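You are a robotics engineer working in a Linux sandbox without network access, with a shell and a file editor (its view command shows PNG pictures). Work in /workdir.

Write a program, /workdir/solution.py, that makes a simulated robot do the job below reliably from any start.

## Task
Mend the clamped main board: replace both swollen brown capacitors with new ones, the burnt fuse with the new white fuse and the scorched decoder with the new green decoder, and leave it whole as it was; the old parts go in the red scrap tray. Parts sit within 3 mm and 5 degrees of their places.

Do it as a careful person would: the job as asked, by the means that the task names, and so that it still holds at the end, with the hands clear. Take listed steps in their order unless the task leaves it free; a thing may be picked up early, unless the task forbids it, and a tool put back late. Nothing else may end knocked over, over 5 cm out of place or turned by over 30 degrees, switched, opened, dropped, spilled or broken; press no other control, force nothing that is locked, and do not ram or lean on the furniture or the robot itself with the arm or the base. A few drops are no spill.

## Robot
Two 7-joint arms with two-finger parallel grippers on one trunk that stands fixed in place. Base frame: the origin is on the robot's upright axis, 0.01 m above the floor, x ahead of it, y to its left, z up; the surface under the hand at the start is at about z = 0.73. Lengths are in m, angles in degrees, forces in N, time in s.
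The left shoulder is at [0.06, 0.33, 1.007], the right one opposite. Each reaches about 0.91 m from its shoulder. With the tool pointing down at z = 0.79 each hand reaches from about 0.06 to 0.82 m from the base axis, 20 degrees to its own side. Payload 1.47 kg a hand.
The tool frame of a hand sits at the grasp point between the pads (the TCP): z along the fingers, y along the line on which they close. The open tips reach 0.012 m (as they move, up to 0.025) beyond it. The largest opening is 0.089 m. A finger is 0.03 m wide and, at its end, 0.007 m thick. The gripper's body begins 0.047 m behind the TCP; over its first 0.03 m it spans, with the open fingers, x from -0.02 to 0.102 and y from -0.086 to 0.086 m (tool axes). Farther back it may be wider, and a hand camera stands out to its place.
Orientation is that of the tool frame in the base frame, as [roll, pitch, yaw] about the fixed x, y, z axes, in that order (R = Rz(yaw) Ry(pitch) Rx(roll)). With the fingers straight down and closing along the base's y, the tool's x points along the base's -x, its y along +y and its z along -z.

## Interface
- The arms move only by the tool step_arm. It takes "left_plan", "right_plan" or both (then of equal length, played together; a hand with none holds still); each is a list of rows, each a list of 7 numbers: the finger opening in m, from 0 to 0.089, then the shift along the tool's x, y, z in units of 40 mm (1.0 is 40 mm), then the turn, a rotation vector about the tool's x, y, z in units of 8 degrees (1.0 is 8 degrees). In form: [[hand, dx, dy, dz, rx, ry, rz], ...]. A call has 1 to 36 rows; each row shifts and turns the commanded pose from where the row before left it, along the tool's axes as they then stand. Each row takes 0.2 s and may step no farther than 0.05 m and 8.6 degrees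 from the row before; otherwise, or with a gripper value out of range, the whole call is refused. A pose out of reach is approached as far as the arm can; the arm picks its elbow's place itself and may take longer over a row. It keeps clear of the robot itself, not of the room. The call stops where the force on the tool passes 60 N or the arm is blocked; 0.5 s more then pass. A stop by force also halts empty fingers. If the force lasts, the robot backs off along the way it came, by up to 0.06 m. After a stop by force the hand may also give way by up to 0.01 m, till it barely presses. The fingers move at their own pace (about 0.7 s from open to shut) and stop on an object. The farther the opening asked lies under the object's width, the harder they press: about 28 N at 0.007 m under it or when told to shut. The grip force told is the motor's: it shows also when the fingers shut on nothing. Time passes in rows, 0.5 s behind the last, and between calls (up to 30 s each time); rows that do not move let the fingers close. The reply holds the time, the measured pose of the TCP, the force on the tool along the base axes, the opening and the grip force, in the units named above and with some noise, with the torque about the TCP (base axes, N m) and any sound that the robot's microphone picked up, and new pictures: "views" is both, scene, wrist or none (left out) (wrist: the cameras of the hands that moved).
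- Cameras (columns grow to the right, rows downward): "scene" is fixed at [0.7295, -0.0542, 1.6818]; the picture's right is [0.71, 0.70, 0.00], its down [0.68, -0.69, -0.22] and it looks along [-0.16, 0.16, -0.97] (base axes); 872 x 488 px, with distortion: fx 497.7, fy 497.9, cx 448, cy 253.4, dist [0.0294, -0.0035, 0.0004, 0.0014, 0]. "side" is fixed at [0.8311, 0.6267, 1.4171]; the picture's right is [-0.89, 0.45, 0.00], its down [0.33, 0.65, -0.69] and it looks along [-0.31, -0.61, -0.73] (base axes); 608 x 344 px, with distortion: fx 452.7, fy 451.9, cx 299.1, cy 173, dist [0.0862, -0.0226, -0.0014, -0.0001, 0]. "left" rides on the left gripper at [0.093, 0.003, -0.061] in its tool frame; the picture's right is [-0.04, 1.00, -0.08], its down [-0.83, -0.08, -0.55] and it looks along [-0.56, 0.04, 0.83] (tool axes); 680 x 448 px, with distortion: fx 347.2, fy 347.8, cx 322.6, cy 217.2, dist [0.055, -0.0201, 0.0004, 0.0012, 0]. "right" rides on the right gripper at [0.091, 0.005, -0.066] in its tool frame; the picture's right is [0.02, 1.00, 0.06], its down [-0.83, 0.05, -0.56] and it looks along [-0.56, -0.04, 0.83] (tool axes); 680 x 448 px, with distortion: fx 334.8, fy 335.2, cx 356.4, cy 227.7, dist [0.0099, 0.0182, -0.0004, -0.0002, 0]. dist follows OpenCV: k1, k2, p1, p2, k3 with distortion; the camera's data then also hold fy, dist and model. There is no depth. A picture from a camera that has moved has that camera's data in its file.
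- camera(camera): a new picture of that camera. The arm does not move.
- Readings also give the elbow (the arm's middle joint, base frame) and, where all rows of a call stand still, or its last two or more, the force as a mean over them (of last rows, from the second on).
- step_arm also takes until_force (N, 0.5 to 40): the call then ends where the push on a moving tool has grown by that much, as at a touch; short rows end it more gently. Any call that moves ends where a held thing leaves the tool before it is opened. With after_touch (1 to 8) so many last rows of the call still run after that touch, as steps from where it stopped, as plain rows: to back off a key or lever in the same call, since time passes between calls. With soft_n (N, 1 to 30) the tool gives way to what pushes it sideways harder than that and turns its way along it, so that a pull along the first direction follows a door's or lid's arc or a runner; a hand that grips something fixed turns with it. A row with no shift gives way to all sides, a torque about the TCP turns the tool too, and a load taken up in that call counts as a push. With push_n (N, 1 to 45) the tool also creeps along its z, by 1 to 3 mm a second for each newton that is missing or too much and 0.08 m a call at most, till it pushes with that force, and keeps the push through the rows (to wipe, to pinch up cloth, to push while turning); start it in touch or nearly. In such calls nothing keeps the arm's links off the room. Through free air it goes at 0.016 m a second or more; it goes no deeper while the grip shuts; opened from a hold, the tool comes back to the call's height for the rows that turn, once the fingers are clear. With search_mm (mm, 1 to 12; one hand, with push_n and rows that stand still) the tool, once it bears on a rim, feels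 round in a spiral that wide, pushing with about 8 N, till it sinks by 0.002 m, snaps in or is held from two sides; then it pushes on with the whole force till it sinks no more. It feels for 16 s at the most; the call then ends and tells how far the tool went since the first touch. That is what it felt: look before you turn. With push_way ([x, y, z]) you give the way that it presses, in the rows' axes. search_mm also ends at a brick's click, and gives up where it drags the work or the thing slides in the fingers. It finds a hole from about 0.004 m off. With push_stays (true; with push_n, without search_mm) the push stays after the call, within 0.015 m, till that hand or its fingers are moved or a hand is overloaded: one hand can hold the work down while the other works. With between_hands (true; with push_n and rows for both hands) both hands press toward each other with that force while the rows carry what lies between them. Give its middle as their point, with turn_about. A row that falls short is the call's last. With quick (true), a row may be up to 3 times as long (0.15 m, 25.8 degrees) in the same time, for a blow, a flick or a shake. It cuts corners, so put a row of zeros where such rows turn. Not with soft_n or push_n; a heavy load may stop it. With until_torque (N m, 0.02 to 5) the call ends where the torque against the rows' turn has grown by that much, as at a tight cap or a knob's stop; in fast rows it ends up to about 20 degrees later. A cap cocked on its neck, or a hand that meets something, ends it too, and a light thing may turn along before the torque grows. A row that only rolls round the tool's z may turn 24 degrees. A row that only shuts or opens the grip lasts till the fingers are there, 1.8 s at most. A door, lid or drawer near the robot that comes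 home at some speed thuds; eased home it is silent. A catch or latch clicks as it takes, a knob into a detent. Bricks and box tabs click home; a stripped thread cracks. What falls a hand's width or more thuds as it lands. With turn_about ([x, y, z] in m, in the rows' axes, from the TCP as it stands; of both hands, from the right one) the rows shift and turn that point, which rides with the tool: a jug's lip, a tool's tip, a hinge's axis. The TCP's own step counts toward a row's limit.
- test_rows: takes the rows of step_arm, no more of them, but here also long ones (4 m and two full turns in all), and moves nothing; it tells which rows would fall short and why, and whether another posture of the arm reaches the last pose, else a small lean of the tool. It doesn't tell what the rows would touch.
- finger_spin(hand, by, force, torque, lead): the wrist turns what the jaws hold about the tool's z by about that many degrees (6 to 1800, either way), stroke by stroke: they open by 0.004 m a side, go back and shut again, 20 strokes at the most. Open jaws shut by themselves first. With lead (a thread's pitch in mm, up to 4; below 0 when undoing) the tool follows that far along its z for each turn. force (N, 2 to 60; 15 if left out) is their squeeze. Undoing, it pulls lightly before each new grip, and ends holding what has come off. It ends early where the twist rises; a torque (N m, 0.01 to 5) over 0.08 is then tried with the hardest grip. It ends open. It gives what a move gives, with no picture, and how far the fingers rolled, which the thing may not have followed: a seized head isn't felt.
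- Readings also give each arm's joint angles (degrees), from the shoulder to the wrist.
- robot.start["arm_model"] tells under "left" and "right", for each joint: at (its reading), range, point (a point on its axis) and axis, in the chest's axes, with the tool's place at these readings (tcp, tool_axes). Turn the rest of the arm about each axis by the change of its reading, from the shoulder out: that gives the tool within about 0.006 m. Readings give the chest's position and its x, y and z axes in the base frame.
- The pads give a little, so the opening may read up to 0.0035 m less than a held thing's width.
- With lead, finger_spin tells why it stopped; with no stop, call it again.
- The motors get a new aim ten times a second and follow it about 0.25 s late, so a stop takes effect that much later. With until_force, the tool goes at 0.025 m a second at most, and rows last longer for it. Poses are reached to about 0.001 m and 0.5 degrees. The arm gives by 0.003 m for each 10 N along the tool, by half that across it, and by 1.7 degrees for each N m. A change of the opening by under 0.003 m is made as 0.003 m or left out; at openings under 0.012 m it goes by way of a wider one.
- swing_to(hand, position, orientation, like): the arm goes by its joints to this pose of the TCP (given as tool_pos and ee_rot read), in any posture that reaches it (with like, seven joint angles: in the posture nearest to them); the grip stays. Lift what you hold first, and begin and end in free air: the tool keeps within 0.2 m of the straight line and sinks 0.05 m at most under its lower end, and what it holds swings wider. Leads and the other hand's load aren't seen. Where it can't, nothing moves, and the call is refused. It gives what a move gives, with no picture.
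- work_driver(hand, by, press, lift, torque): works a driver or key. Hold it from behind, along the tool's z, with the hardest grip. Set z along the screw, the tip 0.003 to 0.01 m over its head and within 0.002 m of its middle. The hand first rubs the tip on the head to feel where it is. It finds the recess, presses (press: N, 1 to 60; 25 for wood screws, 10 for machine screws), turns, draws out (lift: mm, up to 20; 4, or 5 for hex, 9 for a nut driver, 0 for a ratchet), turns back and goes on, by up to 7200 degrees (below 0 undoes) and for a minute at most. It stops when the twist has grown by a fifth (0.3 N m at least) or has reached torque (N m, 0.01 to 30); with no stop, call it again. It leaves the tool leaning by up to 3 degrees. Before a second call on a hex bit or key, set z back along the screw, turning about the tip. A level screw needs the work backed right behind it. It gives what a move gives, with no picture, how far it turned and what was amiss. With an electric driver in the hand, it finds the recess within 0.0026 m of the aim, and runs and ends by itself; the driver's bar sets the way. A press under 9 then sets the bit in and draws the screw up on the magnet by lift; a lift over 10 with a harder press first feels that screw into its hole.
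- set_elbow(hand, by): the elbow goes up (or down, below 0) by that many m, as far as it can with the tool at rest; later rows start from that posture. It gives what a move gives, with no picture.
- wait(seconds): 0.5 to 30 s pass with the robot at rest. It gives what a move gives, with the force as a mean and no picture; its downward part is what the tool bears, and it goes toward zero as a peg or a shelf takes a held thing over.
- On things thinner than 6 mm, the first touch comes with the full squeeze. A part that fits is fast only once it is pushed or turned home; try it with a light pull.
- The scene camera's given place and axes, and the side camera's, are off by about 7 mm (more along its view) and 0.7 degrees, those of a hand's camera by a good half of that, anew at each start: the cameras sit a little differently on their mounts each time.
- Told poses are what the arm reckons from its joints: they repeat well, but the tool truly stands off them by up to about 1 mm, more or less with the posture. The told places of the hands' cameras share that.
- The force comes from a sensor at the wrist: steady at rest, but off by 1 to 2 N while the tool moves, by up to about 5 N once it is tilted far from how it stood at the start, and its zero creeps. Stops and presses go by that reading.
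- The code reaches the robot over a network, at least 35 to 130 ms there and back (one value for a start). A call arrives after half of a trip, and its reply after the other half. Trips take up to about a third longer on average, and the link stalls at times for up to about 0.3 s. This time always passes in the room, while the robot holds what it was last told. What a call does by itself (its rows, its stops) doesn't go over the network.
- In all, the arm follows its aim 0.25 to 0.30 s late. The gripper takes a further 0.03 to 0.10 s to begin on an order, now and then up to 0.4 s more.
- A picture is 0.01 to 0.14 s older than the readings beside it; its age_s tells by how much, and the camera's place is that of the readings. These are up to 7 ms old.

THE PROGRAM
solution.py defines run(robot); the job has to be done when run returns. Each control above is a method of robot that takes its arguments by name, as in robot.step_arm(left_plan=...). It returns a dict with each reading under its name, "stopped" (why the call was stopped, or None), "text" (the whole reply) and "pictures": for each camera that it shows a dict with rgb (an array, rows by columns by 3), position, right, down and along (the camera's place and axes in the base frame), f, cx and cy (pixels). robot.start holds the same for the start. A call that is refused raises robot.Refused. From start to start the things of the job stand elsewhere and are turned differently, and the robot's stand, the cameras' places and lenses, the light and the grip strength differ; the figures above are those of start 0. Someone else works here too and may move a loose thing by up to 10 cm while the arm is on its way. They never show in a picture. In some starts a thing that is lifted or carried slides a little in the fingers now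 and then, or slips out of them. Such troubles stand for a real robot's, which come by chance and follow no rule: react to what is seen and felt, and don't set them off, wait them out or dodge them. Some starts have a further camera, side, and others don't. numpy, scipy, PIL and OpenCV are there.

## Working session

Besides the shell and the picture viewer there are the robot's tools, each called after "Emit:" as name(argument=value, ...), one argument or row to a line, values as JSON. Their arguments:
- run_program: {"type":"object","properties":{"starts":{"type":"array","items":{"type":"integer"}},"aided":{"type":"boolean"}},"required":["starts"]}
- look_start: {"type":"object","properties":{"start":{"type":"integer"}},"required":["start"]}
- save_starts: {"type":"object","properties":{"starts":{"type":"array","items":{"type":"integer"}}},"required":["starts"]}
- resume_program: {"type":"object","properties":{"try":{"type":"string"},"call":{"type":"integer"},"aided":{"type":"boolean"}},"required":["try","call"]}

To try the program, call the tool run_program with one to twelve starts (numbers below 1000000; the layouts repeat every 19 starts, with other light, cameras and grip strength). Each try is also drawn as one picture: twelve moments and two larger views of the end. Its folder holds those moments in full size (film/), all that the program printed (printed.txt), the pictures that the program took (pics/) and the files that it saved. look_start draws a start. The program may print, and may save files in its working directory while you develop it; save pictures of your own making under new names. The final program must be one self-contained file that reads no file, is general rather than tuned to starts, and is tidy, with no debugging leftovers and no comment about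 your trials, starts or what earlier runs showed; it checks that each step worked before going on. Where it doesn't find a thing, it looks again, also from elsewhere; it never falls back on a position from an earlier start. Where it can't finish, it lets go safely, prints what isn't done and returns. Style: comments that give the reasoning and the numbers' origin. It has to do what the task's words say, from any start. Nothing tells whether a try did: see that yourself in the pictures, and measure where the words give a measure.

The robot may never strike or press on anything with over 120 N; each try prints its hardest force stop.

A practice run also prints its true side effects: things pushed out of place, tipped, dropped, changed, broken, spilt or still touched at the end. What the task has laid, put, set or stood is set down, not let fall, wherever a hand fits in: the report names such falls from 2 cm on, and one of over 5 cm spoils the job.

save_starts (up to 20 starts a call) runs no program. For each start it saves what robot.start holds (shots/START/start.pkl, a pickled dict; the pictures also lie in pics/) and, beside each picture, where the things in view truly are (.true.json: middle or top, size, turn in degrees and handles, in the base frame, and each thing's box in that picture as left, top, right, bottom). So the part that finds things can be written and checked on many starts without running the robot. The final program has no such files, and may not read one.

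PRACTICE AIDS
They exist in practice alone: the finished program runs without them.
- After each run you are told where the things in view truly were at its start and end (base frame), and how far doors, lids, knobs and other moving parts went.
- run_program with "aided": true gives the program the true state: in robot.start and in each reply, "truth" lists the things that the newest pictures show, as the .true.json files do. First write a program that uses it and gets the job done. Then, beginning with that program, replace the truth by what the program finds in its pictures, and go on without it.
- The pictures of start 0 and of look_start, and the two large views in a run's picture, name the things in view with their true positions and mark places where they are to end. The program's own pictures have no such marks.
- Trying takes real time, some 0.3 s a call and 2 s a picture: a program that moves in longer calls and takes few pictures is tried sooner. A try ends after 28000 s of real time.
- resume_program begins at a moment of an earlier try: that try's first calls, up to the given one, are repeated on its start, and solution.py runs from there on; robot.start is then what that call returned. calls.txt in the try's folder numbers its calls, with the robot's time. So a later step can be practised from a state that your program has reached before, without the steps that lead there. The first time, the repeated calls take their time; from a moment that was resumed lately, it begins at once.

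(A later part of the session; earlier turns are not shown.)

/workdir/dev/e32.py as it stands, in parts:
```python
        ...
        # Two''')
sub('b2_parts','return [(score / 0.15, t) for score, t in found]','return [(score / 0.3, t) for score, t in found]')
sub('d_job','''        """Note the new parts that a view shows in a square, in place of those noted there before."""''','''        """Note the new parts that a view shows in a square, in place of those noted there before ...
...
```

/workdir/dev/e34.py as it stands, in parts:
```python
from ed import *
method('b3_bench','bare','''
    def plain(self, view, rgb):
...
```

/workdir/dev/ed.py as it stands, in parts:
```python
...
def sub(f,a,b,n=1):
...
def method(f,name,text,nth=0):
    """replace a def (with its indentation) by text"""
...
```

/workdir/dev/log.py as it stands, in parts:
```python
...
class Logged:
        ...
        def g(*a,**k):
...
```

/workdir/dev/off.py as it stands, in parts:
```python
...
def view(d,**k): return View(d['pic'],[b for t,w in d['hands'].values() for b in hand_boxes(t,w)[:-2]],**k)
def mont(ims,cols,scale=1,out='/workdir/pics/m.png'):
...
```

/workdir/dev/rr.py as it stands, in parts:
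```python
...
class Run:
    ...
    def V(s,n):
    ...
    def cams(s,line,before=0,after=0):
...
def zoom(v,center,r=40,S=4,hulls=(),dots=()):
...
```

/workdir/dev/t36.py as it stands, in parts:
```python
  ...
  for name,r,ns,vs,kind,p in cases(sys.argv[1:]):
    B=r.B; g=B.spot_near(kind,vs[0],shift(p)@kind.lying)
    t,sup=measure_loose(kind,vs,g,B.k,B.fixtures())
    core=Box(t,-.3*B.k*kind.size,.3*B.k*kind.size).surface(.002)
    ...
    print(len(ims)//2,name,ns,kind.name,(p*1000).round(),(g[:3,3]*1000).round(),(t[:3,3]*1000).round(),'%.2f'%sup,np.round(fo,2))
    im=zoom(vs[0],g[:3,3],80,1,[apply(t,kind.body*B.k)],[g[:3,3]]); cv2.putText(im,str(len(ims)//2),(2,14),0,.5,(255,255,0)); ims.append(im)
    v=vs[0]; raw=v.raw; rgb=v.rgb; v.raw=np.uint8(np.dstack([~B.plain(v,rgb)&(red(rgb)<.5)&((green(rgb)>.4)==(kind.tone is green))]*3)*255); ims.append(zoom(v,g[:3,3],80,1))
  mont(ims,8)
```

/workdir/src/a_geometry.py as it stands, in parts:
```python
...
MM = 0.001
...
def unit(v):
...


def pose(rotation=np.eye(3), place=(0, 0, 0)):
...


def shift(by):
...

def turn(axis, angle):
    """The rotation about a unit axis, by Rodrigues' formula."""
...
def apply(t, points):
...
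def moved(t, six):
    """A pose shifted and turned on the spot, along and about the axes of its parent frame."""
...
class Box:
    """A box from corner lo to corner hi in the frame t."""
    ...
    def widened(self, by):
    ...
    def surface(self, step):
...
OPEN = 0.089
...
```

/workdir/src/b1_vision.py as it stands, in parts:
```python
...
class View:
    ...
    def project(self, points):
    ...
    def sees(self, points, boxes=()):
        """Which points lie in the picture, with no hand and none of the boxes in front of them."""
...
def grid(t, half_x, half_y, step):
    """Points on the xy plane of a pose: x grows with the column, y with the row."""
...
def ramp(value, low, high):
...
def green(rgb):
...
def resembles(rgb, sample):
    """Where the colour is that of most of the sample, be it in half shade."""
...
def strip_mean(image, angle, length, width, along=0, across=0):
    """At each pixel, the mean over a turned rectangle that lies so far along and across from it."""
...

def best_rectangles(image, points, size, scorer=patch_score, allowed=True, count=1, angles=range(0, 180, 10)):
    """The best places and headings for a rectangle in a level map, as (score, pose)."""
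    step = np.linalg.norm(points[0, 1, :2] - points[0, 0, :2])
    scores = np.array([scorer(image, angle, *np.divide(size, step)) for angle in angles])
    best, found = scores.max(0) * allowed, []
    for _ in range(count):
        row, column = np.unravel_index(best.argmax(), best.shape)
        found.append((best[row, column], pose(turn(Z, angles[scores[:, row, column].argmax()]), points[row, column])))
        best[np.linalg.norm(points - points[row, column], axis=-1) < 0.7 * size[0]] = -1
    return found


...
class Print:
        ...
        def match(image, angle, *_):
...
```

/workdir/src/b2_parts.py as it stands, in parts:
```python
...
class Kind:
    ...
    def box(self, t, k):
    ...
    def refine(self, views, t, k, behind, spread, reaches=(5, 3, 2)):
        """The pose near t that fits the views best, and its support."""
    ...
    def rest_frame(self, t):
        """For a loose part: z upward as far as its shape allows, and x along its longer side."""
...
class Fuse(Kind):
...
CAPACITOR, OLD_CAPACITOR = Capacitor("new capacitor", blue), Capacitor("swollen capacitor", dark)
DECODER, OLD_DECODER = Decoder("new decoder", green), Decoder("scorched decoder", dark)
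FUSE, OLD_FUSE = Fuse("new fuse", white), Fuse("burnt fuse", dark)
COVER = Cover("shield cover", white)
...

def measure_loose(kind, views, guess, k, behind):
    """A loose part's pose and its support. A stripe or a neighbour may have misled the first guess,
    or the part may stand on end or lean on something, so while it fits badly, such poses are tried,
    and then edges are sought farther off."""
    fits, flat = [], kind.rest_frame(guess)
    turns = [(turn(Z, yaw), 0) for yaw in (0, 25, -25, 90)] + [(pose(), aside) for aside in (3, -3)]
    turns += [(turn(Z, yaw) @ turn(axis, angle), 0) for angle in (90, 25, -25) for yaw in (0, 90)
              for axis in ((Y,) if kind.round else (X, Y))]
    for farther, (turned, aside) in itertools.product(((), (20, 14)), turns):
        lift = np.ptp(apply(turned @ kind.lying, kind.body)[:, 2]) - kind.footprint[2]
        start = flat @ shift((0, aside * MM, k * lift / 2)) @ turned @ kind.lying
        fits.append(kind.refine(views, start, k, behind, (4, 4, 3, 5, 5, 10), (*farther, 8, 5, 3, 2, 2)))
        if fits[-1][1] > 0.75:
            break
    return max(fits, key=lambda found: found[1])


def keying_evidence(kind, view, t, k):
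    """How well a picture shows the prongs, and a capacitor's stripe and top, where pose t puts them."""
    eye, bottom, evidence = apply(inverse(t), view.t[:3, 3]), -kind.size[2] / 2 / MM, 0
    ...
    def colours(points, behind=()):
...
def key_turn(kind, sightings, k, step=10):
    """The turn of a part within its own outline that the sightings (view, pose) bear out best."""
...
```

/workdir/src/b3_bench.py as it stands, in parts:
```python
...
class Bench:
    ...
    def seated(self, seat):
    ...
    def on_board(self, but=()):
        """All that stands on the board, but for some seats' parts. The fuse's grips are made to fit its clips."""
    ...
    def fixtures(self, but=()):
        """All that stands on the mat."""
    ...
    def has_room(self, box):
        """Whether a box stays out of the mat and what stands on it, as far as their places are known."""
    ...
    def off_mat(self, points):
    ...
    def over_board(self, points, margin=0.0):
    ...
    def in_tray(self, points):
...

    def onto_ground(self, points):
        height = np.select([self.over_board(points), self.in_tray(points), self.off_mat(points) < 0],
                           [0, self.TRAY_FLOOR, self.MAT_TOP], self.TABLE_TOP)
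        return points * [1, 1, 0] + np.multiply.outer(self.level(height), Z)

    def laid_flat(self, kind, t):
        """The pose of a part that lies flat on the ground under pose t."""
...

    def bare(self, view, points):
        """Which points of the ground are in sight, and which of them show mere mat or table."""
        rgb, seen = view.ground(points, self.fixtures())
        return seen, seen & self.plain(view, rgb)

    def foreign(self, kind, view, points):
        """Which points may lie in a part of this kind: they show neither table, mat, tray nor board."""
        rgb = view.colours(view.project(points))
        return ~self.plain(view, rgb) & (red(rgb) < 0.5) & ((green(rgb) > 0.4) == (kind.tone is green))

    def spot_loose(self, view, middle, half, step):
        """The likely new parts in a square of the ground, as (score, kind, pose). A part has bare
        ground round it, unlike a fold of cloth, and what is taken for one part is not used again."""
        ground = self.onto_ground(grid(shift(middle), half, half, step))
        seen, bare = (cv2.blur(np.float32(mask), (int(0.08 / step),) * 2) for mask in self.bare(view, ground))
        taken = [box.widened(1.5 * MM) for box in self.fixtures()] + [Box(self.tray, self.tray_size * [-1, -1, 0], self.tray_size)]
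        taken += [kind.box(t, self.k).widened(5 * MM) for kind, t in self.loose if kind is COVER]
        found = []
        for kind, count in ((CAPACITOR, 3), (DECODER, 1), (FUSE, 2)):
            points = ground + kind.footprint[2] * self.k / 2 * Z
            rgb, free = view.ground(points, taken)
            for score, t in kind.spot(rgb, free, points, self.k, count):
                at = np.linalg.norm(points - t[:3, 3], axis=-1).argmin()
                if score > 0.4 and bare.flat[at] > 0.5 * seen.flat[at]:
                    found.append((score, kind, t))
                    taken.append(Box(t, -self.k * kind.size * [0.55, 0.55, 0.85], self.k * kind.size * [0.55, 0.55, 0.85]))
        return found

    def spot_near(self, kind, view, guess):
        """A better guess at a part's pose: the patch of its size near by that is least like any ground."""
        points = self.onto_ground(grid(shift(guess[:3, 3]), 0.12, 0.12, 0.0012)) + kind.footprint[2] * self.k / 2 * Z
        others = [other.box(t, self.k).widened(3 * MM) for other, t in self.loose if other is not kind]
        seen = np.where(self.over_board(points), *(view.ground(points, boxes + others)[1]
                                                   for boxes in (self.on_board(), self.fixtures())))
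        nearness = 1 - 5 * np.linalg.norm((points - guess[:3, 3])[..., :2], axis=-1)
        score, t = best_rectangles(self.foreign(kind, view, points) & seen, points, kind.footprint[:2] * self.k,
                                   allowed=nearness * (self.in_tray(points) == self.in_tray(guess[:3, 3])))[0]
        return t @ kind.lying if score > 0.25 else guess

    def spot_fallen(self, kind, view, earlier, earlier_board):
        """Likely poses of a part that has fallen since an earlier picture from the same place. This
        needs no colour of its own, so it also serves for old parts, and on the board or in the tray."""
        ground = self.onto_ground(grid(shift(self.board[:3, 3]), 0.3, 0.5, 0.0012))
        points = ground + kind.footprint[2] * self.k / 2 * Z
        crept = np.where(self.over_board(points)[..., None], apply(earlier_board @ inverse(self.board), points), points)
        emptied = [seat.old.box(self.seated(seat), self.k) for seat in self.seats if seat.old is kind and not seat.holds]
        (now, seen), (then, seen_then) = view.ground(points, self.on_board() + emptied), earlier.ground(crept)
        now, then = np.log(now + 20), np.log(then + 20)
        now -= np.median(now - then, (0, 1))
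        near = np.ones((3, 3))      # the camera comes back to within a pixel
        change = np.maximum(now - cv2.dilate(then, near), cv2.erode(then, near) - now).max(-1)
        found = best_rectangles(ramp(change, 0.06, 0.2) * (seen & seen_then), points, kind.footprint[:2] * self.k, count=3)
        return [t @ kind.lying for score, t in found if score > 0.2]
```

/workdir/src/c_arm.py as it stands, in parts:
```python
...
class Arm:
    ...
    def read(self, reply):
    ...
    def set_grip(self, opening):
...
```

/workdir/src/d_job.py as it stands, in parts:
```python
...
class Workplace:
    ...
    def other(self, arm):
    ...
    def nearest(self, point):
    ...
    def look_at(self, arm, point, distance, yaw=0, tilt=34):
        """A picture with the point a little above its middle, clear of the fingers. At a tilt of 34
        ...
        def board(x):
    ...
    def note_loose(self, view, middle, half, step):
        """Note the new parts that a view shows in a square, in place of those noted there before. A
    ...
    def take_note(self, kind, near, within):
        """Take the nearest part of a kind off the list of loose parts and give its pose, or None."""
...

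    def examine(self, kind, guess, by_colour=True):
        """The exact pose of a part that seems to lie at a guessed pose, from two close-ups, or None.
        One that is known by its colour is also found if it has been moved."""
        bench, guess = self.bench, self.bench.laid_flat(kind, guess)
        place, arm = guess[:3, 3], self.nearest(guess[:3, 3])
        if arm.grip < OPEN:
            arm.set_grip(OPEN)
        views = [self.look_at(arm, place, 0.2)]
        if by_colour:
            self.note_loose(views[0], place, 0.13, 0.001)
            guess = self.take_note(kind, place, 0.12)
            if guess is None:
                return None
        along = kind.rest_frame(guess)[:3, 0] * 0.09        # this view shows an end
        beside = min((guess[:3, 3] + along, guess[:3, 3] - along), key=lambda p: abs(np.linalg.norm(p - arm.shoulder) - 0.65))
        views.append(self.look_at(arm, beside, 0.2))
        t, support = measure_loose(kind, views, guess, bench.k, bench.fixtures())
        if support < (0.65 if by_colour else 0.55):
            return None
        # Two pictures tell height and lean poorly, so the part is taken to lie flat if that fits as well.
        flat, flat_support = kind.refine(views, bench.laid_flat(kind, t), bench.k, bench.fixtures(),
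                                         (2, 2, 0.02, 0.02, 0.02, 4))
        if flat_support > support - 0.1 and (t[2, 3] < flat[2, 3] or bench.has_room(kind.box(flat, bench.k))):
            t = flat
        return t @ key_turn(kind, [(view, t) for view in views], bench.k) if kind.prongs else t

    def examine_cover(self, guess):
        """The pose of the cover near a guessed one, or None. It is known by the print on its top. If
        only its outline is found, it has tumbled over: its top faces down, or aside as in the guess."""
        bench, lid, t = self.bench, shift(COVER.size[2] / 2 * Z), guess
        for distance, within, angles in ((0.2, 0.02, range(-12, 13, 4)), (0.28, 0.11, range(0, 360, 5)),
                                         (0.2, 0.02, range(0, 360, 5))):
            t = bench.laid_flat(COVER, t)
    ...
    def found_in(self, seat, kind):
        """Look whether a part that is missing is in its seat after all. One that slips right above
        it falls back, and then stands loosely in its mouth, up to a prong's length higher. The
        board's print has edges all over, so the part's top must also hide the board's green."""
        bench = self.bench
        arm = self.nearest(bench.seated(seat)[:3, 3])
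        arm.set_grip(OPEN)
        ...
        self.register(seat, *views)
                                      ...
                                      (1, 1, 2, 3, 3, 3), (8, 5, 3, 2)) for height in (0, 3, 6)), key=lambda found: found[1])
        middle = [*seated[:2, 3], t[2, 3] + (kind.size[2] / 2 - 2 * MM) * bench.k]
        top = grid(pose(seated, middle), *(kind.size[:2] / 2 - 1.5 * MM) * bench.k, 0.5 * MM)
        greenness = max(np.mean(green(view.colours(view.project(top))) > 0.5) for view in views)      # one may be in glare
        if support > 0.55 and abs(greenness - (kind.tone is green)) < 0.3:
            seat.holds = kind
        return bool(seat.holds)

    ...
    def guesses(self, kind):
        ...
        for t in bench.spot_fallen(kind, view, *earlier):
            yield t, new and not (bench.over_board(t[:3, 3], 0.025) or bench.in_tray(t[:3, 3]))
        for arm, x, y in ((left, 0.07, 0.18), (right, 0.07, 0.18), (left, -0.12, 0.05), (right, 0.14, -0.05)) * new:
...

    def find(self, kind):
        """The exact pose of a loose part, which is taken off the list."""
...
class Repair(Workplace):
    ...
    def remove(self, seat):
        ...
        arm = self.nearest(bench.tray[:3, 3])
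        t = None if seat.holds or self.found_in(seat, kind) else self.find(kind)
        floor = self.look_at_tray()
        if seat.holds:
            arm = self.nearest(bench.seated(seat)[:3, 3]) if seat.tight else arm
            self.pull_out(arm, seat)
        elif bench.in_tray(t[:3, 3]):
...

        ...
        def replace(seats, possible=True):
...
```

View /workdir/pics/m.png

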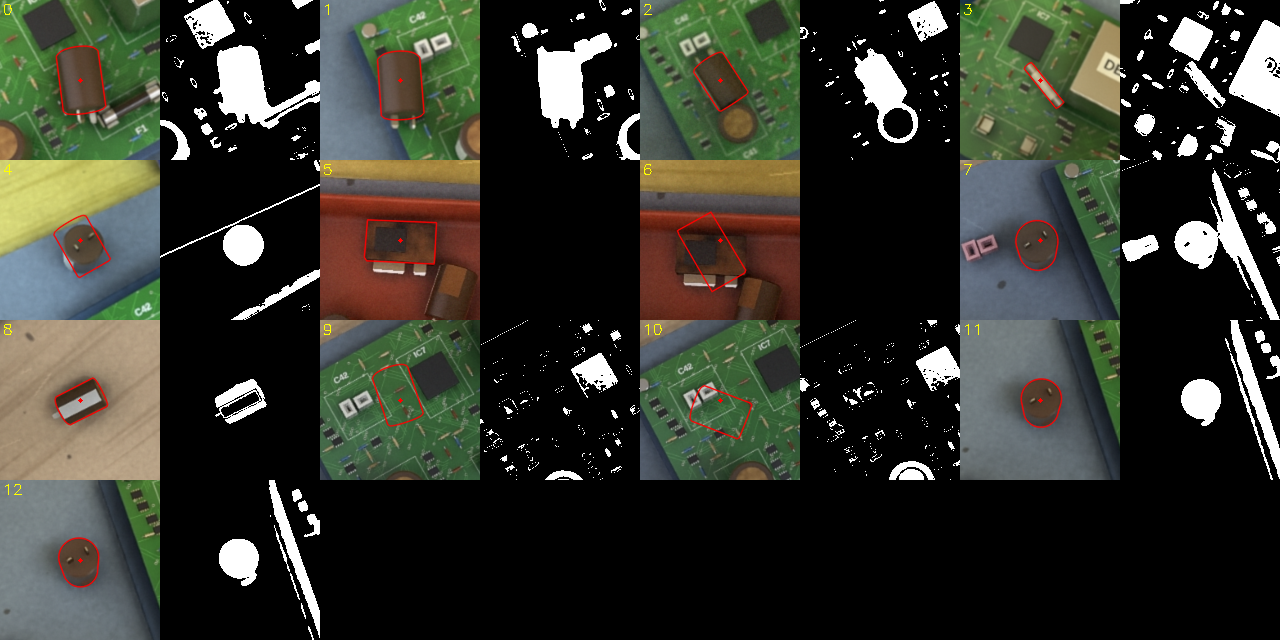

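```bash
cd /workdir/dev && sed -i 's/,80,1,\[apply/,RAD,1,[apply/; s/g\[:3,3\],80,1))/g[:3,3],RAD,1))/; s/^  ims=\[\]/  ims=[]; RAD=int(os.environ.get("RAD",80))/' t36.py && RAD=80 python t36.py 021_start1 021_start2 021_start3 021_start5 2>&1 | grep -v "Warn\|ret ="
```

```text
  fo=[B.foreign(kind,v,core)[v.sees(core,B.fixtures())].mean() for v in vs]
0 021_start1 [88, 90] swollen capacitor [733. -40. 747.] [717. -46. 755.] [721. -41. 754.] 0.84 [0.68 0.77]
1 021_start1 [468, 470] burnt fuse [ 570. -249.  748.] [ 575. -243.  755.] [ 574. -246.  755.] 0.81 [0.91 0.7 ]
2 021_start1 [618, 620] shield cover [ 589. -150.  787.] [ 589. -150.  787.] [ 589. -146.  795.] 0.61 [0.27 0.27]
3 021_start1 [665, 667] shield cover [ 592. -150.  786.] [ 592. -150.  786.] [ 587. -149.  800.] 0.66 [0.28 0.34]
4 021_start1 [739, 741] shield cover [ 598. -152.  786.] [ 598. -152.  786.] [ 595. -149.  793.] 0.63 [0.21 0.19]
5 021_start2 [88, 90] swollen capacitor [710.  80. 757.] [703.  66. 779.] [703.  65. 781.] 1.00 [0.9  0.68]
6 021_start2 [124, 126] swollen capacitor [697.  77. 781.] [703.  64. 779.] [703.  64. 781.] 1.00 [0.89 0.96]
7 021_start2 [152, 154] swollen capacitor [475.  50. 750.] [477.  48. 748.] [477.  48. 749.] 1.00 [0.79 1.  ]
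8 021_start2 [479, 481] burnt fuse [ 686. -184.  753.] [ 708. -194.  751.] [ 704. -194.  750.] 0.71 [0.96 0.07]
9 021_start2 [606, 608] scorched decoder [ 647. -261.  754.] [ 636. -254.  752.] [ 637. -255.  755.] 0.94 [1. 1.]
10 021_start3 [136, 138] swollen capacitor [596.   7. 789.] [598.  12. 787.] [602.  11. 786.] 0.95 [0.95 0.84]
11 021_start3 [620, 622] burnt fuse [ 567. -156.  750.] [ 565. -154.  754.] [ 566. -151.  756.] 0.86 [0.9  0.71]
12 021_start3 [841, 843] shield cover [ 514. -106.  764.] [ 514. -106.  764.] [ 514. -113.  769.] 0.25 [0.22 0.72]
13 021_start3 [853, 855] shield cover [ 527. -113.  765.] [ 527. -113.  765.] [ 522. -121.  779.] 0.36 [0.16 0.24]
14 021_start3 [937, 939] shield cover [420.  -9. 757.] [420.  -9. 757.] [420.  -5. 772.] 0.82 [0.   0.29]
15 021_start3 [972, 974] shield cover [432.  32. 762.] [427.  27. 761.] [423.  29. 772.] 0.65 [0.3 0. ]
16 021_start3 [1064, 1066] scorched decoder [ 655. -261.  754.] [ 650. -268.  758.] [ 655. -268.  766.] 0.75 [1. 1.]
17 021_start5 [88, 90] swollen capacitor [ 636. -210.  762.] [ 618. -219.  761.] [ 613. -228.  766.] 0.63 [0.86 0.5 ]
18 021_start5 [114, 116] swollen capacitor [430. -50. 755.] [431. -46. 753.] [430. -46. 753.] 0.95 [0.52 0.94]
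19 021_start5 [456, 458] burnt fuse [ 358. -194.  748.] [ 358. -194.  748.] [ 350. -192.  755.] 0.16 [0. 0.]
20 021_start5 [463, 465] burnt fuse [ 501. -383.  748.] [ 499. -458.  746.] [ 498. -457.  744.] 0.59 [0.83  nan]
21 021_start5 [474, 476] burnt fuse [ 560. -107.  779.] [ 578. -125.  778.] [ 583. -120.  777.] 0.66 [0.26 0.29]
22 021_start5 [479, 481] burnt fuse [ 561. -101.  778.] [ 578. -126.  778.] [ 577. -120.  778.] 0.67 [0.   0.03]
23 021_start5 [936, 939] shield cover [ 429. -144.  763.] [ 429. -144.  763.] [ 432. -145.  773.] 0.04 [0. 0.]
24 021_start5 [1040, 1042] scorched decoder [ 634. -219.  755.] [ 631. -215.  754.] [ 628. -216.  759.] 0.78 [0.94 0.91]
```

View /workdir/pics/m.png

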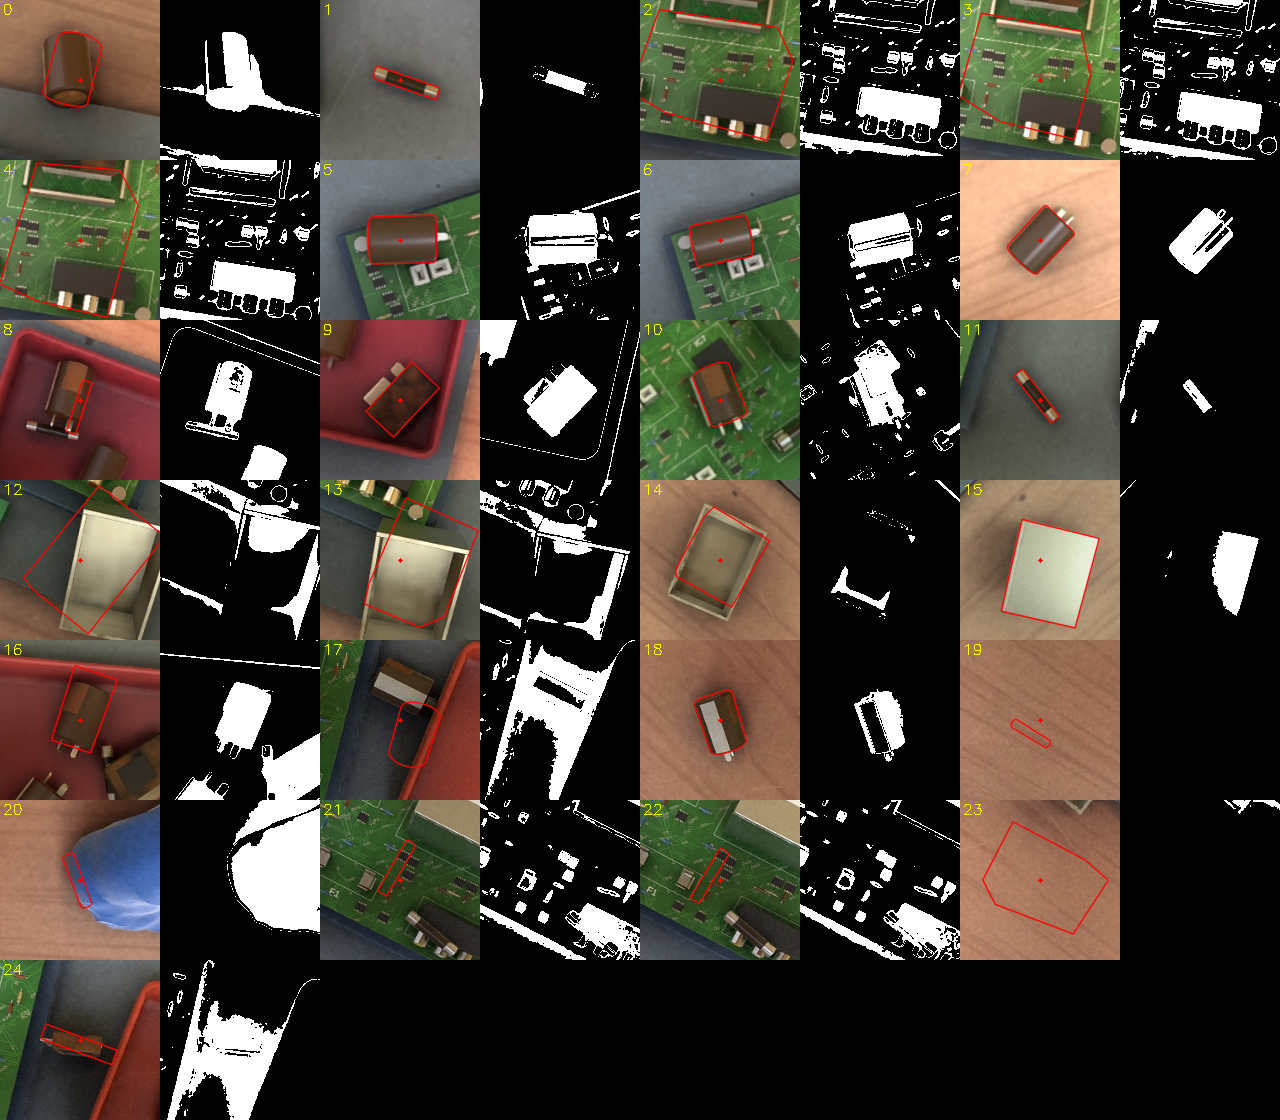

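```bash
cd /workdir/dev && cat > e35.py <<'E'
from ed import *
method('b3_bench','plain','''
    def plain(self, view, points):
        """Which points show the colour of the mat or of the table, whichever lies under them or beside them."""
        around = self.onto_ground(grid(self.mat, 0.45, 0.3, 0.01))
        samples, usable = view.ground(around, self.fixtures())
        usable &= ~self.in_tray(around)
        rgb = view.colours(view.project(points))
        mat, table = (resembles(rgb, samples[usable & (side * self.off_mat(around) > 0)])
                      & (side * self.off_mat(points) > -0.015) for side in (-1, 1))
        return (mat | table) & ~self.over_board(points, -5 * MM)
''')
method('b3_bench','bare','''
    def bare(self, view, points):
        """Which points of the ground are in sight, and which of them show mere mat or table."""
        seen = view.ground(points, self.fixtures())[1]
        return seen, seen & self.plain(view, points)
''')
method('b3_bench','foreign','''
    def foreign(self, kind, view, points):
        """Which points may lie in a part of this kind, going by their colour. Tin mirrors any ground."""
        rgb = view.colours(view.project(points))
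        hues_fit = np.all([(hue(rgb) > 0.45) == (kind.tone is hue) for hue in (red, green, blue)], 0)
        return hues_fit if kind is COVER else hues_fit & ~self.plain(view, points)
''')
method('b3_bench','spot_near','''
    def spot_near(self, kind, view, guess):
        """A better guess at a part's pose: the patch of its size near by that is least like the ground."""
        points = self.onto_ground(grid(shift(guess[:3, 3]), 0.12, 0.12, 0.0012)) + kind.footprint[2] * self.k / 2 * Z
        others = [other.box(t, self.k).widened(3 * MM) for other, t in self.loose if other is not kind]
        seen = np.where(self.over_board(points), *(view.ground(points, boxes + others)[1]
                                                   for boxes in (self.on_board(), self.fixtures())))
        nearness = 1 - 5 * np.linalg.norm((points - guess[:3, 3])[..., :2], axis=-1)
        score, t = best_rectangles(self.foreign(kind, view, points) & seen, points, kind.footprint[:2] * self.k,
                                   allowed=nearness * (self.in_tray(points) == self.in_tray(guess[:3, 3])))[0]
        return t @ kind.lying if score > 0.25 else guess

    def spot_tumbled(self, view, guess):
        """The likeliest pose of the cover near a guessed one, from the edges of whichever face is up."""
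        ground, found = self.onto_ground(guess[:3, 3]), []
        for tumbled in (pose(), turn(X, 90), turn(Z, 90) @ turn(Y, 90)):
            size = np.abs(apply(tumbled, COVER.size)) * self.k
            points = grid(shift(ground + size[2] * Z), 0.13, 0.13, 0.001)
            rgb, seen = view.ground(points)
            likely = cv2.blur(np.float32(self.foreign(COVER, view, points) & seen), (25, 25))
            score, t = best_rectangles(np.gradient(np.log(rgb + 20), axis=(1, 0)), points, size[:2], frame_score, likely,
                                       angles=range(0, 180, 4))[0]
            found.append((score, t @ shift(-size[2] / 2 * Z) @ tumbled))
        print([round(f[0],2) for f in found])
        return max(found, key=lambda option: option[0])[1]
''')
sub('b1_vision','''def best_rectangles(''','''def frame_score(slopes, angle, length, width):
    """How clearly all four sides of a rectangle are edges; `slopes` are a map's along x and along y."""
    along, across = (np.linalg.norm(x * slopes[0] + y * slopes[1], axis=-1) for x, y in turn(Z, angle)[:2, :2].T)
    sides = [strip_mean(ramp(across - along, 0.02, 0.12), angle, length, 2, across=s * width / 2) for s in (-1, 1)]
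    sides += [strip_mean(ramp(along - across, 0.02, 0.12), angle, 2, width, along=s * length / 2) for s in (-1, 1)]
    return (np.mean(sides, 0) + np.min(sides, 0)) / 2


def best_rectangles(''')
method('b2_parts','measure_loose','''
def measure_loose(kind, views, guess, k, behind):
    """A loose part's pose and its support. A stripe or a neighbour may have misled the first guess,
    or the part may stand on end or lean on something, so while it fits badly, such poses are tried,
    and then edges are sought farther off. The later a pose is tried, the less likely it is."""
    flat, starts, fits = kind.rest_frame(guess), [guess], []
    turns = [(turn(Z, yaw), 0) for yaw in (25, -25, 90)] + [(pose(), aside) for aside in (3, -3)]
    turns += [(turn(Z, yaw) @ turn(axis, angle), 0) for angle in (90, 25, -25) for yaw in (0, 90)
              for axis in ((Y,) if kind.round else (X, Y))]
    for turned, aside in turns:
        t = flat @ shift(aside * MM * Y) @ turned @ kind.lying
        starts.append(shift(k * (np.ptp(kind.body @ t[2, :3]) - np.ptp(kind.body @ guess[2, :3])) / 2 * Z) @ t)
    for farther, start in itertools.product(((), (20, 14)), starts):
        t, support = kind.refine(views, start, k, behind, (4, 4, 3, 5, 5, 10), (*farther, 8, 5, 3, 2, 2))
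        fits.append((support - 0.025 * np.sqrt(len(fits)), t, support))
        if support > 0.87:
            break
    return max(fits, key=lambda found: found[0])[1:]
''')
E
python e35.py && python - <<'E'
s=open('t36.py').read()
s=s.replace("g=B.spot_near(kind,vs[0],shift(p)@kind.lying)","g=B.spot_tumbled(vs[0],shift(p)) if kind is COVER else B.spot_near(kind,vs[0],shift(p)@kind.lying)")
s=s[:s.index("    v=vs[0]; raw=")]+"    ims.append(zoom(vs[1],g[:3,3],RAD,1,[apply(t,kind.body*B.k)]))\n  mont(ims,8 if RAD<90 else 6)\n"
s=s.replace("    B=r.B; g=","    if os.environ.get('K') and os.environ['K'] not in kind.name: continue\n    B=r.B; g=").replace(".3*B.k",".35*B.k")
open('t36.py','w').write(s)
E
time K=cover RAD=100 python t36.py 021_start1 021_start2 021_start3 021_start5 2>&1 | grep -v "Warn\|ret =\|fo="
```

```text
[np.float32(0.34), np.float32(0.41), np.float32(0.44)]
0 021_start1 [618, 620] shield cover [ 589. -150.  787.] [ 610. -150.  807.] [ 612. -148.  801.] 0.61 [0.43 0.38]
[np.float32(0.36), np.float32(0.41), np.float32(0.42)]
1 021_start1 [665, 667] shield cover [ 592. -150.  786.] [ 611. -150.  807.] [ 610. -150.  801.] 0.50 [0.4  0.36]
[np.float32(0.37), np.float32(0.41), np.float32(0.43)]
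2 021_start1 [739, 741] shield cover [ 598. -152.  786.] [ 613. -151.  807.] [ 614. -150.  801.] 0.62 [0.44 0.37]
[np.float32(0.78), np.float32(0.66), np.float32(0.68)]
3 021_start3 [841, 843] shield cover [ 514. -106.  764.] [ 509. -125.  769.] [ 512. -125.  771.] 0.90 [1. 1.]
[np.float32(0.72), np.float32(0.47), np.float32(0.62)]
4 021_start3 [853, 855] shield cover [ 527. -113.  765.] [ 509. -127.  769.] [ 513. -123.  779.] 0.78 [1. 1.]
[np.float32(0.73), np.float32(0.54), np.float32(0.58)]
5 021_start3 [937, 939] shield cover [420.  -9. 757.] [416.  -7. 761.] [414.  -8. 758.] 1.00 [1. 1.]
[np.float32(0.25), np.float32(0.23), np.float32(0.73)]
6 021_start3 [972, 974] shield cover [432.  32. 762.] [423.  27. 773.] [424.  28. 772.] 0.95 [1. 1.]
[np.float32(0.46), np.float32(0.43), np.float32(0.48)]
7 021_start5 [936, 939] shield cover [ 429. -144.  763.] [ 500. -125.  771.] [ 505. -123.  767.] 0.89 [1. 1.]
real	0m26.796s
user	0m26.372s
sys	0m0.152s
```

View /workdir/pics/m.png

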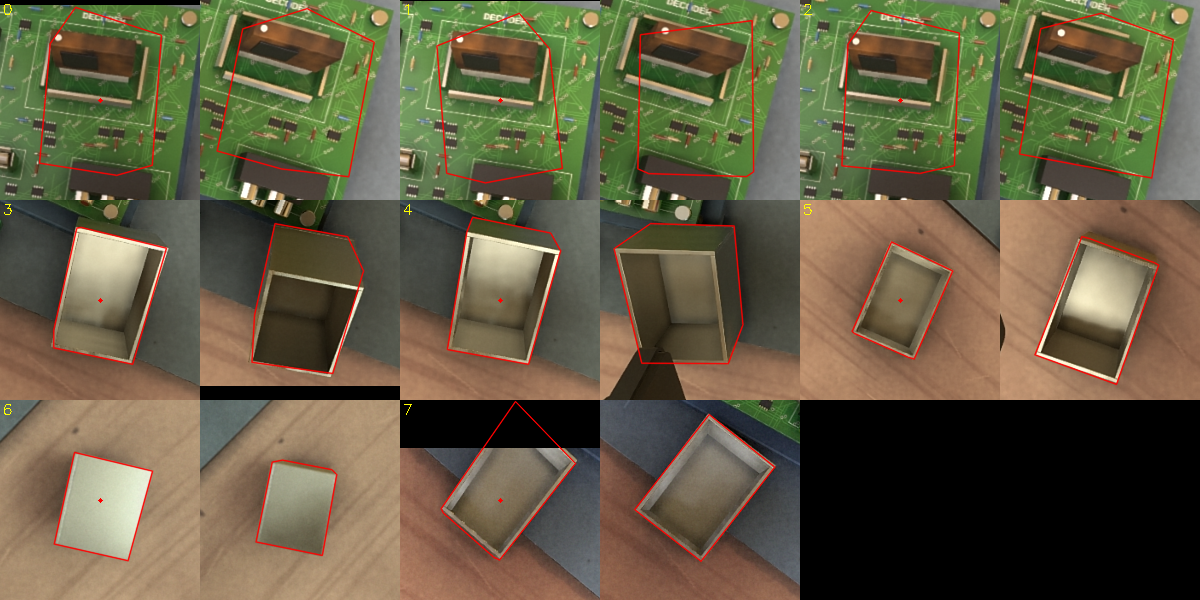

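```bash
cd /workdir/dev && cat > e36.py <<'E'
from ed import *
sub('b3_bench',"        print([round(f[0],2) for f in found])\n","")
sub('b3_bench','''    def spot_loose(''','''    def shows(self, kind, views, t):
        """Whether the colours in a view bear out a part at pose t. Edges alone are found all over the board."""
        core = Box(t, -0.35 * self.k * kind.size, 0.35 * self.k * kind.size).surface(0.002)
        return max(np.mean(self.foreign(kind, view, core) & view.sees(core)) for view in views) > 0.5

    def spot_loose(''')
sub('d_job','''            if guess is None:
                return None
        along =''','''            if guess is None:
                return None
        else:
            guess = bench.spot_tumbled(views[0], guess) if kind is COVER else bench.spot_near(kind, views[0], guess)
        along =''')
sub('d_job','''        if support < (0.65 if by_colour else 0.55):
''','''        if support < 0.6 or not (by_colour or bench.shows(kind, views, t)):
''')
sub('d_job','''        """The exact pose of a part that seems to lie at a guessed pose, from two close-ups, or None.
        One that is known by its colour is also found if it has been moved."""''','''        """The exact pose of a part that seems to lie at a guessed pose, from two close-ups, or None.
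        It is also found if it has rolled on or has been moved."""''')
sub('d_job','''        middle = [*seated[:2, 3], t[2, 3] + (kind.size[2] / 2 - 2 * MM) * bench.k]
        top = grid(pose(seated, middle), *(kind.size[:2] / 2 - 1.5 * MM) * bench.k, 0.5 * MM)
        greenness = max(np.mean(green(view.colours(view.project(top))) > 0.5) for view in views)      # one may be in glare
        if support > 0.55 and abs(greenness - (kind.tone is green)) < 0.3:
            seat.holds = kind
''','''        top = grid(shift((kind.size[2] / 2 - 2 * MM) * Z), *kind.size[:2] / 2 - 1.5 * MM, 0.5 * MM) * bench.k
        for points in (apply(t, top), apply(seated, top)):
            greenness = max(np.mean(green(view.colours(view.project(points))) > 0.5) for view in views)     # glare pales it
            if support > 0.55 and abs(greenness - (kind.tone is green)) < 0.3:
                seat.holds = kind
''')
E
python e36.py; RAD=60 python t36.py 021_start1 021_start2 021_start3 021_start5 028_start105 028_start108 028_start109 2>&1 | grep -v "Warn\|ret =\|fo=\|cover" | sed 's/_start/_/; s/\. / /g; s/  */ /g'
```

```text
0 021_1 [88, 90] swollen capacitor [733 -40 747.] [717 -46 755.] [720 -39 757.] 1.00 [0.64 0.7 ]
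1 021_1 [468, 470] burnt fuse [ 570 -249 748.] [ 575 -246 755.] [ 574 -246 755.] 0.98 [0.97 0.8 ]
5 021_2 [88, 90] swollen capacitor [710 80 757.] [704 67 779.] [703 65 781.] 0.94 [1 1.]
6 021_2 [124, 126] swollen capacitor [697 77 781.] [703 65 779.] [703 64 781.] 1.00 [1 1.]
7 021_2 [152, 154] swollen capacitor [475 50 750.] [477 48 748.] [477 48 749.] 1.00 [0.92 1 ]
8 021_2 [479, 481] burnt fuse [ 686 -184 753.] [ 672 -210 751.] [ 671 -205 754.] 0.61 [0.41 0.82]
9 021_2 [606, 608] scorched decoder [ 647 -261 754.] [ 637 -254 752.] [ 637 -255 755.] 0.94 [1 1.]
10 021_3 [136, 138] swollen capacitor [596 7 789.] [596 13 787.] [602 11 786.] 1.00 [1 1.]
11 021_3 [620, 622] burnt fuse [ 567 -156 750.] [ 567 -150 754.] [ 566 -151 755.] 0.86 [0.89 0.75]
16 021_3 [1064, 1066] scorched decoder [ 655 -261 754.] [ 650 -268 758.] [ 656 -269 759.] 0.78 [0.94 0.98]
17 021_5 [88, 90] swollen capacitor [ 636 -210 762.] [ 618 -219 761.] [ 613 -228 766.] 0.63 [0.9 0.46]
18 021_5 [114, 116] swollen capacitor [430 -50 755.] [430 -47 753.] [430 -46 754.] 0.95 [0.96 1 ]
19 021_5 [456, 458] burnt fuse [ 358 -194 748.] [ 358 -194 748.] [ 350 -192 755.] 0.16 [0 0.]
20 021_5 [463, 465] burnt fuse [ 501 -383 748.] [ 519 -456 746.] [ 520 -454 750.] 0.68 [0.79 0.71]
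21 021_5 [474, 476] burnt fuse [ 560 -107 779.] [579 -56 778.] [580 -54 775.] 0.81 [0.54 0.75]
22 021_5 [479, 481] burnt fuse [ 561 -101 778.] [573 -55 778.] [576 -53 776.] 0.80 [0.37 0.5 ]
24 021_5 [1040, 1042] scorched decoder [ 634 -219 755.] [ 631 -215 754.] [ 628 -216 769.] 0.89 [1 1.]
25 028_105 [88, 90] swollen capacitor [669 58 784.] [669 63 783.] [668 62 783.] 0.95 [1 1.]
26 028_105 [643, 645] new fuse [671 -0 777.] [668 -3 775.] [667 -3 776.] 0.91 [1 1.]
27 028_108 [90, 92] swollen capacitor [698 58 761.] [693 50 757.] [687 52 760.] 0.97 [0.9 1 ]
28 028_108 [811, 813] new decoder [ 670 -277 755.] [ 670 -277 755.] [ 669 -277 757.] 0.92 [0 0.]
29 028_108 [836, 838] new decoder [ 679 -282 754.] [ 679 -282 754.] [ 671 -277 754.] 0.95 [0 0.]
30 028_109 [97, 99] swollen capacitor [637 125 753.] [631 121 756.] [629 125 758.] 0.98 [0.93 0.99]
31 028_109 [126, 128] swollen capacitor [409 71 744.] [410 100 748.] [410 100 747.] 1.00 [0.98 0.97]
32 028_109 [134, 136] swollen capacitor [622 45 778.] [622 45 778.] [625 47 780.] 0.71 [0.08 0.04]
33 028_109 [209, 211] swollen capacitor [625 59 778.] [625 59 778.] [618 64 779.] 0.82 [0.06 0.23]
```

View /workdir/pics/m.png

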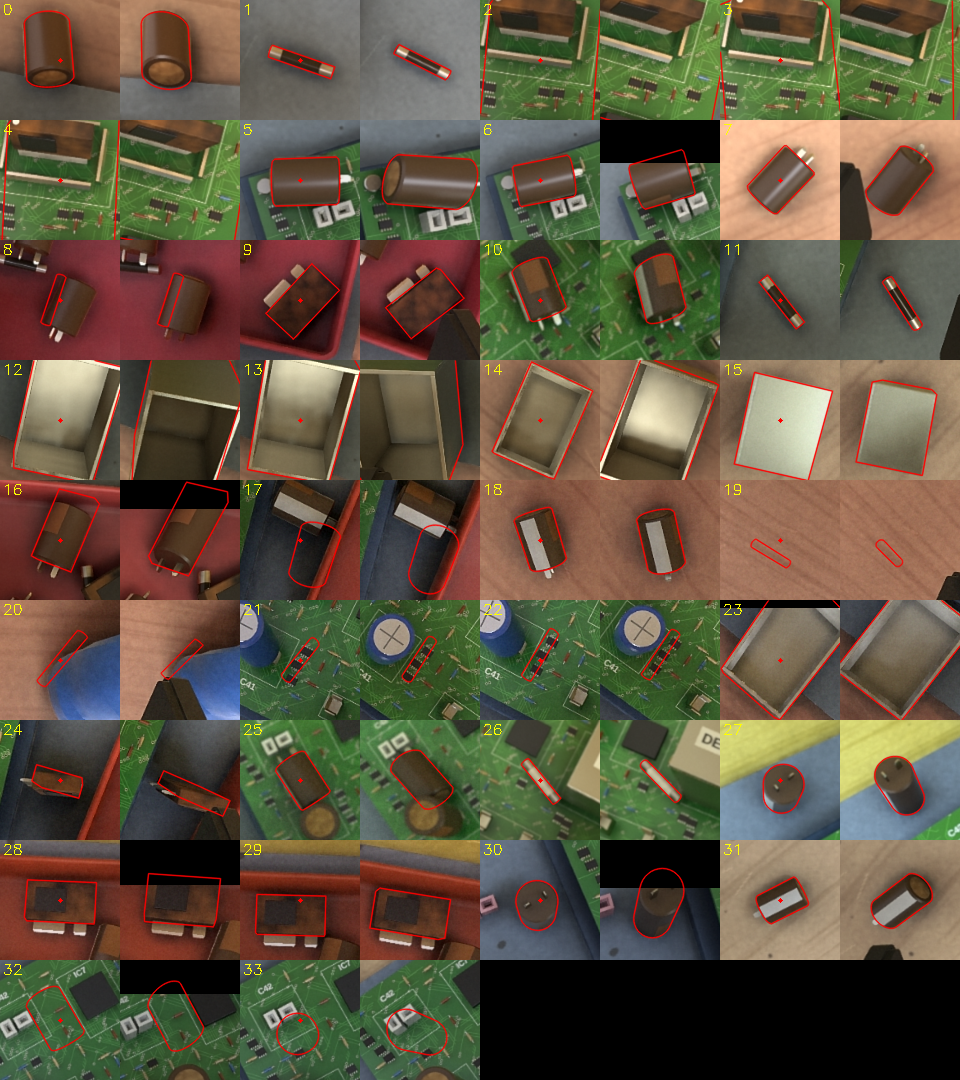

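```bash
cd /workdir/dev && cat > e37.py <<'E'
from ed import *
method('b3_bench','spot_near','''
    def spot_near(self, kind, view, guess):
        """A better guess at a part's pose: the patch of its size near by that is least like the ground.
        Only on open ground can it have rolled far."""
        points = self.onto_ground(grid(shift(guess[:3, 3]), 0.12, 0.12, 0.0012)) + kind.footprint[2] * self.k / 2 * Z
        others = [other.box(t, self.k).widened(3 * MM) for other, t in self.loose if other is not kind]
        seen = np.where(self.over_board(points), *(view.ground(points, boxes + others)[1]
                                                   for boxes in (self.on_board(), self.fixtures())))
        distance = np.linalg.norm((points - guess[:3, 3])[..., :2], axis=-1)
        nearness = ramp(distance, np.where(self.cluttered(points), 0.05, 0.2), 0)
        score, t = best_rectangles(self.foreign(kind, view, points) & seen, points, kind.footprint[:2] * self.k,
                                   allowed=nearness)[0]
        return t @ kind.lying if score > 0.2 else guess
''')
sub('b3_bench','''    def onto_ground(''','''    def cluttered(self, points):
        """Where colour alone does not single out a part: on or by the board, and in the tray."""
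        return self.over_board(points, 0.025) | self.in_tray(points)

    def onto_ground(''')
sub('d_job',"new and not (bench.over_board(t[:3, 3], 0.025) or bench.in_tray(t[:3, 3]))","new and not bench.cluttered(t[:3, 3])")
method('d_job','examine','''
    def examine(self, kind, guess, by_colour=True):
        """The exact pose of a part that seems to lie at a guessed pose, from two close-ups, or None.
        It is also found if it has rolled on or has been moved."""
        bench, guess = self.bench, self.bench.laid_flat(kind, guess)
        place, arm = guess[:3, 3], self.nearest(guess[:3, 3])
        if arm.grip < OPEN:
            arm.set_grip(OPEN)
        view = self.look_at(arm, place, 0.2)
        if by_colour:
            self.note_loose(view, place, 0.13, 0.001)
            guesses = [self.take_note(kind, place, 0.12)]
            if guesses[0] is None:
                return None
        else:
            guesses = [bench.spot_tumbled(view, guess)] if kind is COVER else [bench.spot_near(kind, view, guess), guess]
        middle = guesses[0][:3, 3] + 0.02 * unit((place - arm.shoulder) * [1, 1, 0])
        along = 0.09 * kind.rest_frame(guesses[0])[:3, 0]        # the second view shows an end
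        beside = min((middle + along, middle - along), key=lambda point: abs(np.linalg.norm(point - arm.shoulder) - 0.67))
        views = [view, self.look_at(arm, beside, 0.2)]
        fits = [measure_loose(kind, views, guess, bench.k, bench.fixtures()) for guess in guesses]
        fits = [(t, support) for t, support in fits if support > 0.6 and (by_colour or bench.shows(kind, views, t))]
        if not fits:
            return None
        t, support = max(fits, key=lambda found: found[1])
        # Two pictures tell height and lean poorly, so the part is taken to lie flat if that fits as well.
        flat, flat_support = kind.refine(views, bench.laid_flat(kind, t), bench.k, bench.fixtures(),
                                         (2, 2, 0.02, 0.02, 0.02, 4))
        if flat_support > support - 0.1 and (t[2, 3] < flat[2, 3] or bench.has_room(kind.box(flat, bench.k))):
            t = flat
        return t @ key_turn(kind, [(view, t) for view in views], bench.k) if kind.prongs else t
''')
sub('d_job','''        t = None if seat.holds or self.found_in(seat, kind) else self.find(kind)
        floor''','''        try:
            t = None if seat.holds or self.found_in(seat, kind) else self.find(kind)
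        except Failed:
            t, seat.holds = None, kind      # it is nowhere else, so the fingers try its seat
        floor''')
E
python e37.py; cat > t37.py <<'E'
# all by-colour examines of some runs: new measure_loose against the logged result
from rr import *
import re
for name in sys.argv[1:]:
    r=Run(name); o=[]
    for i,l in enumerate(r.log):
        m=re.match(r'# >> (remove|fit_new|uncover) \(seat:(\w+)',l)
        if m: kind={'capacitor':CAPACITOR,'fuse':FUSE,'decoder':DECODER,'cover':COVER}[m[2]]
        m=re.match(r'# examine -> T\(\[(.*?)\] \[(.*?)\]',l)
        if m and any('spot_loose' in x for x in r.log[i-40:i]):
            ns=r.cams(i,2); v1=r.V(ns[1]); v0=r.V(ns[0]); B=r.B; p=np.array(m[1].split(),float)/1000
            T=pose(Rotation.from_euler('xyz',np.array(m[2].split(),float),degrees=True).as_matrix(),p)
            r.J.note_loose(v0,p,.13,.001); g=r.J.take_note(kind,p,.12)
            if g is None: o.append('%s NONE %s'%(kind.name[4:7],ns)); continue
            t,s=measure_loose(kind,[v0,v1],g,B.k,B.fixtures())
            flat, fs = kind.refine([v0,v1], B.laid_flat(kind, t), B.k, B.fixtures(),(2, 2, 0.02, 0.02, 0.02, 4))
            if fs > s - 0.1 and (t[2, 3] < flat[2, 3] or B.has_room(kind.box(flat, B.k))): t=flat
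            a=np.degrees(np.arccos(min(1,abs(kind.rest_frame(t)[:3,0]@kind.rest_frame(T)[:3,0]))))
            o.append('%s %.2f/%.2f d%.1f a%.0f'%(kind.name[4:7],s,fs,np.linalg.norm(t[:3,3]-p)*1000,a))
    print(name[-3:],' | '.join(o))
E
python t37.py 026_start10{0..7} 2>&1 | grep -v Warn
```

```text
100 cap 1.00/0.87 d0.1 a0 | cap 1.00/0.93 d0.0 a1 | cap 0.94/1.00 d0.0 a0 | cap 1.00/1.00 d0.0 a0 | fus 0.86/0.92 d0.0 a0 | dec 1.00/1.00 d0.1 a0
101 cap 1.00/1.00 d0.0 a0 | cap 1.00/1.00 d0.0 a1 | cap 0.95/1.00 d0.0 a0 | cap 1.00/1.00 d0.1 a0 | fus 0.97/0.97 d0.0 a0 | dec 1.00/1.00 d0.0 a0 | dec 1.00/1.00 d0.1 a0
102 cap 1.00/1.00 d0.1 a0 | cap 1.00/1.00 d0.1 a1 | cap 1.00/0.99 d0.0 a0 | cap 1.00/1.00 d0.0 a0 | fus 1.00/0.99 d84.4 a82 | fus 0.91/0.91 d0.0 a0 | dec 1.00/1.00 d0.0 a0
103 cap 1.00/1.00 d0.1 a0 | cap 1.00/1.00 d0.0 a0 | cap 1.00/1.00 d0.1 a0 | fus 1.00/0.96 d0.0 a0 | dec 1.00/1.00 d0.0 a0
104 cap 1.00/1.00 d0.0 a0 | cap 1.00/1.00 d0.0 a0 | cap 1.00/0.99 d0.1 a0 | cap 1.00/1.00 d0.0 a0 | fus 0.80/0.81 d0.0 a0 | dec 1.00/1.00 d0.1 a0
105 cap 1.00/1.00 d0.1 a0 | cap 0.95/0.97 d0.1 a0 | cap 1.00/1.00 d0.0 a0 | cap 1.00/1.00 d0.1 a0 | fus 0.85/0.90 d0.1 a0 | dec 1.00/1.00 d0.0 a0
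106 cap 1.00/1.00 d0.1 a0 | cap 1.00/1.00 d0.0 a0 | cap 1.00/0.99 d0.0 a0 | cap 1.00/0.84 d0.0 a0 | cap 0.96/1.00 d0.1 a1 | fus 0.94/0.92 d0.0 a0 | dec 0.89/0.96 d0.0 a0 | dec 1.00/1.00 d0.0 a0
107 cap 1.00/1.00 d0.1 a0 | cap 0.95/1.00 d0.1 a0 | cap 1.00/1.00 d0.1 a0 | fus 0.49/0.62 d1.5 a76 | fus 0.90/0.83 d0.0 a0 | dec 1.00/1.00 d0.0 a0
```

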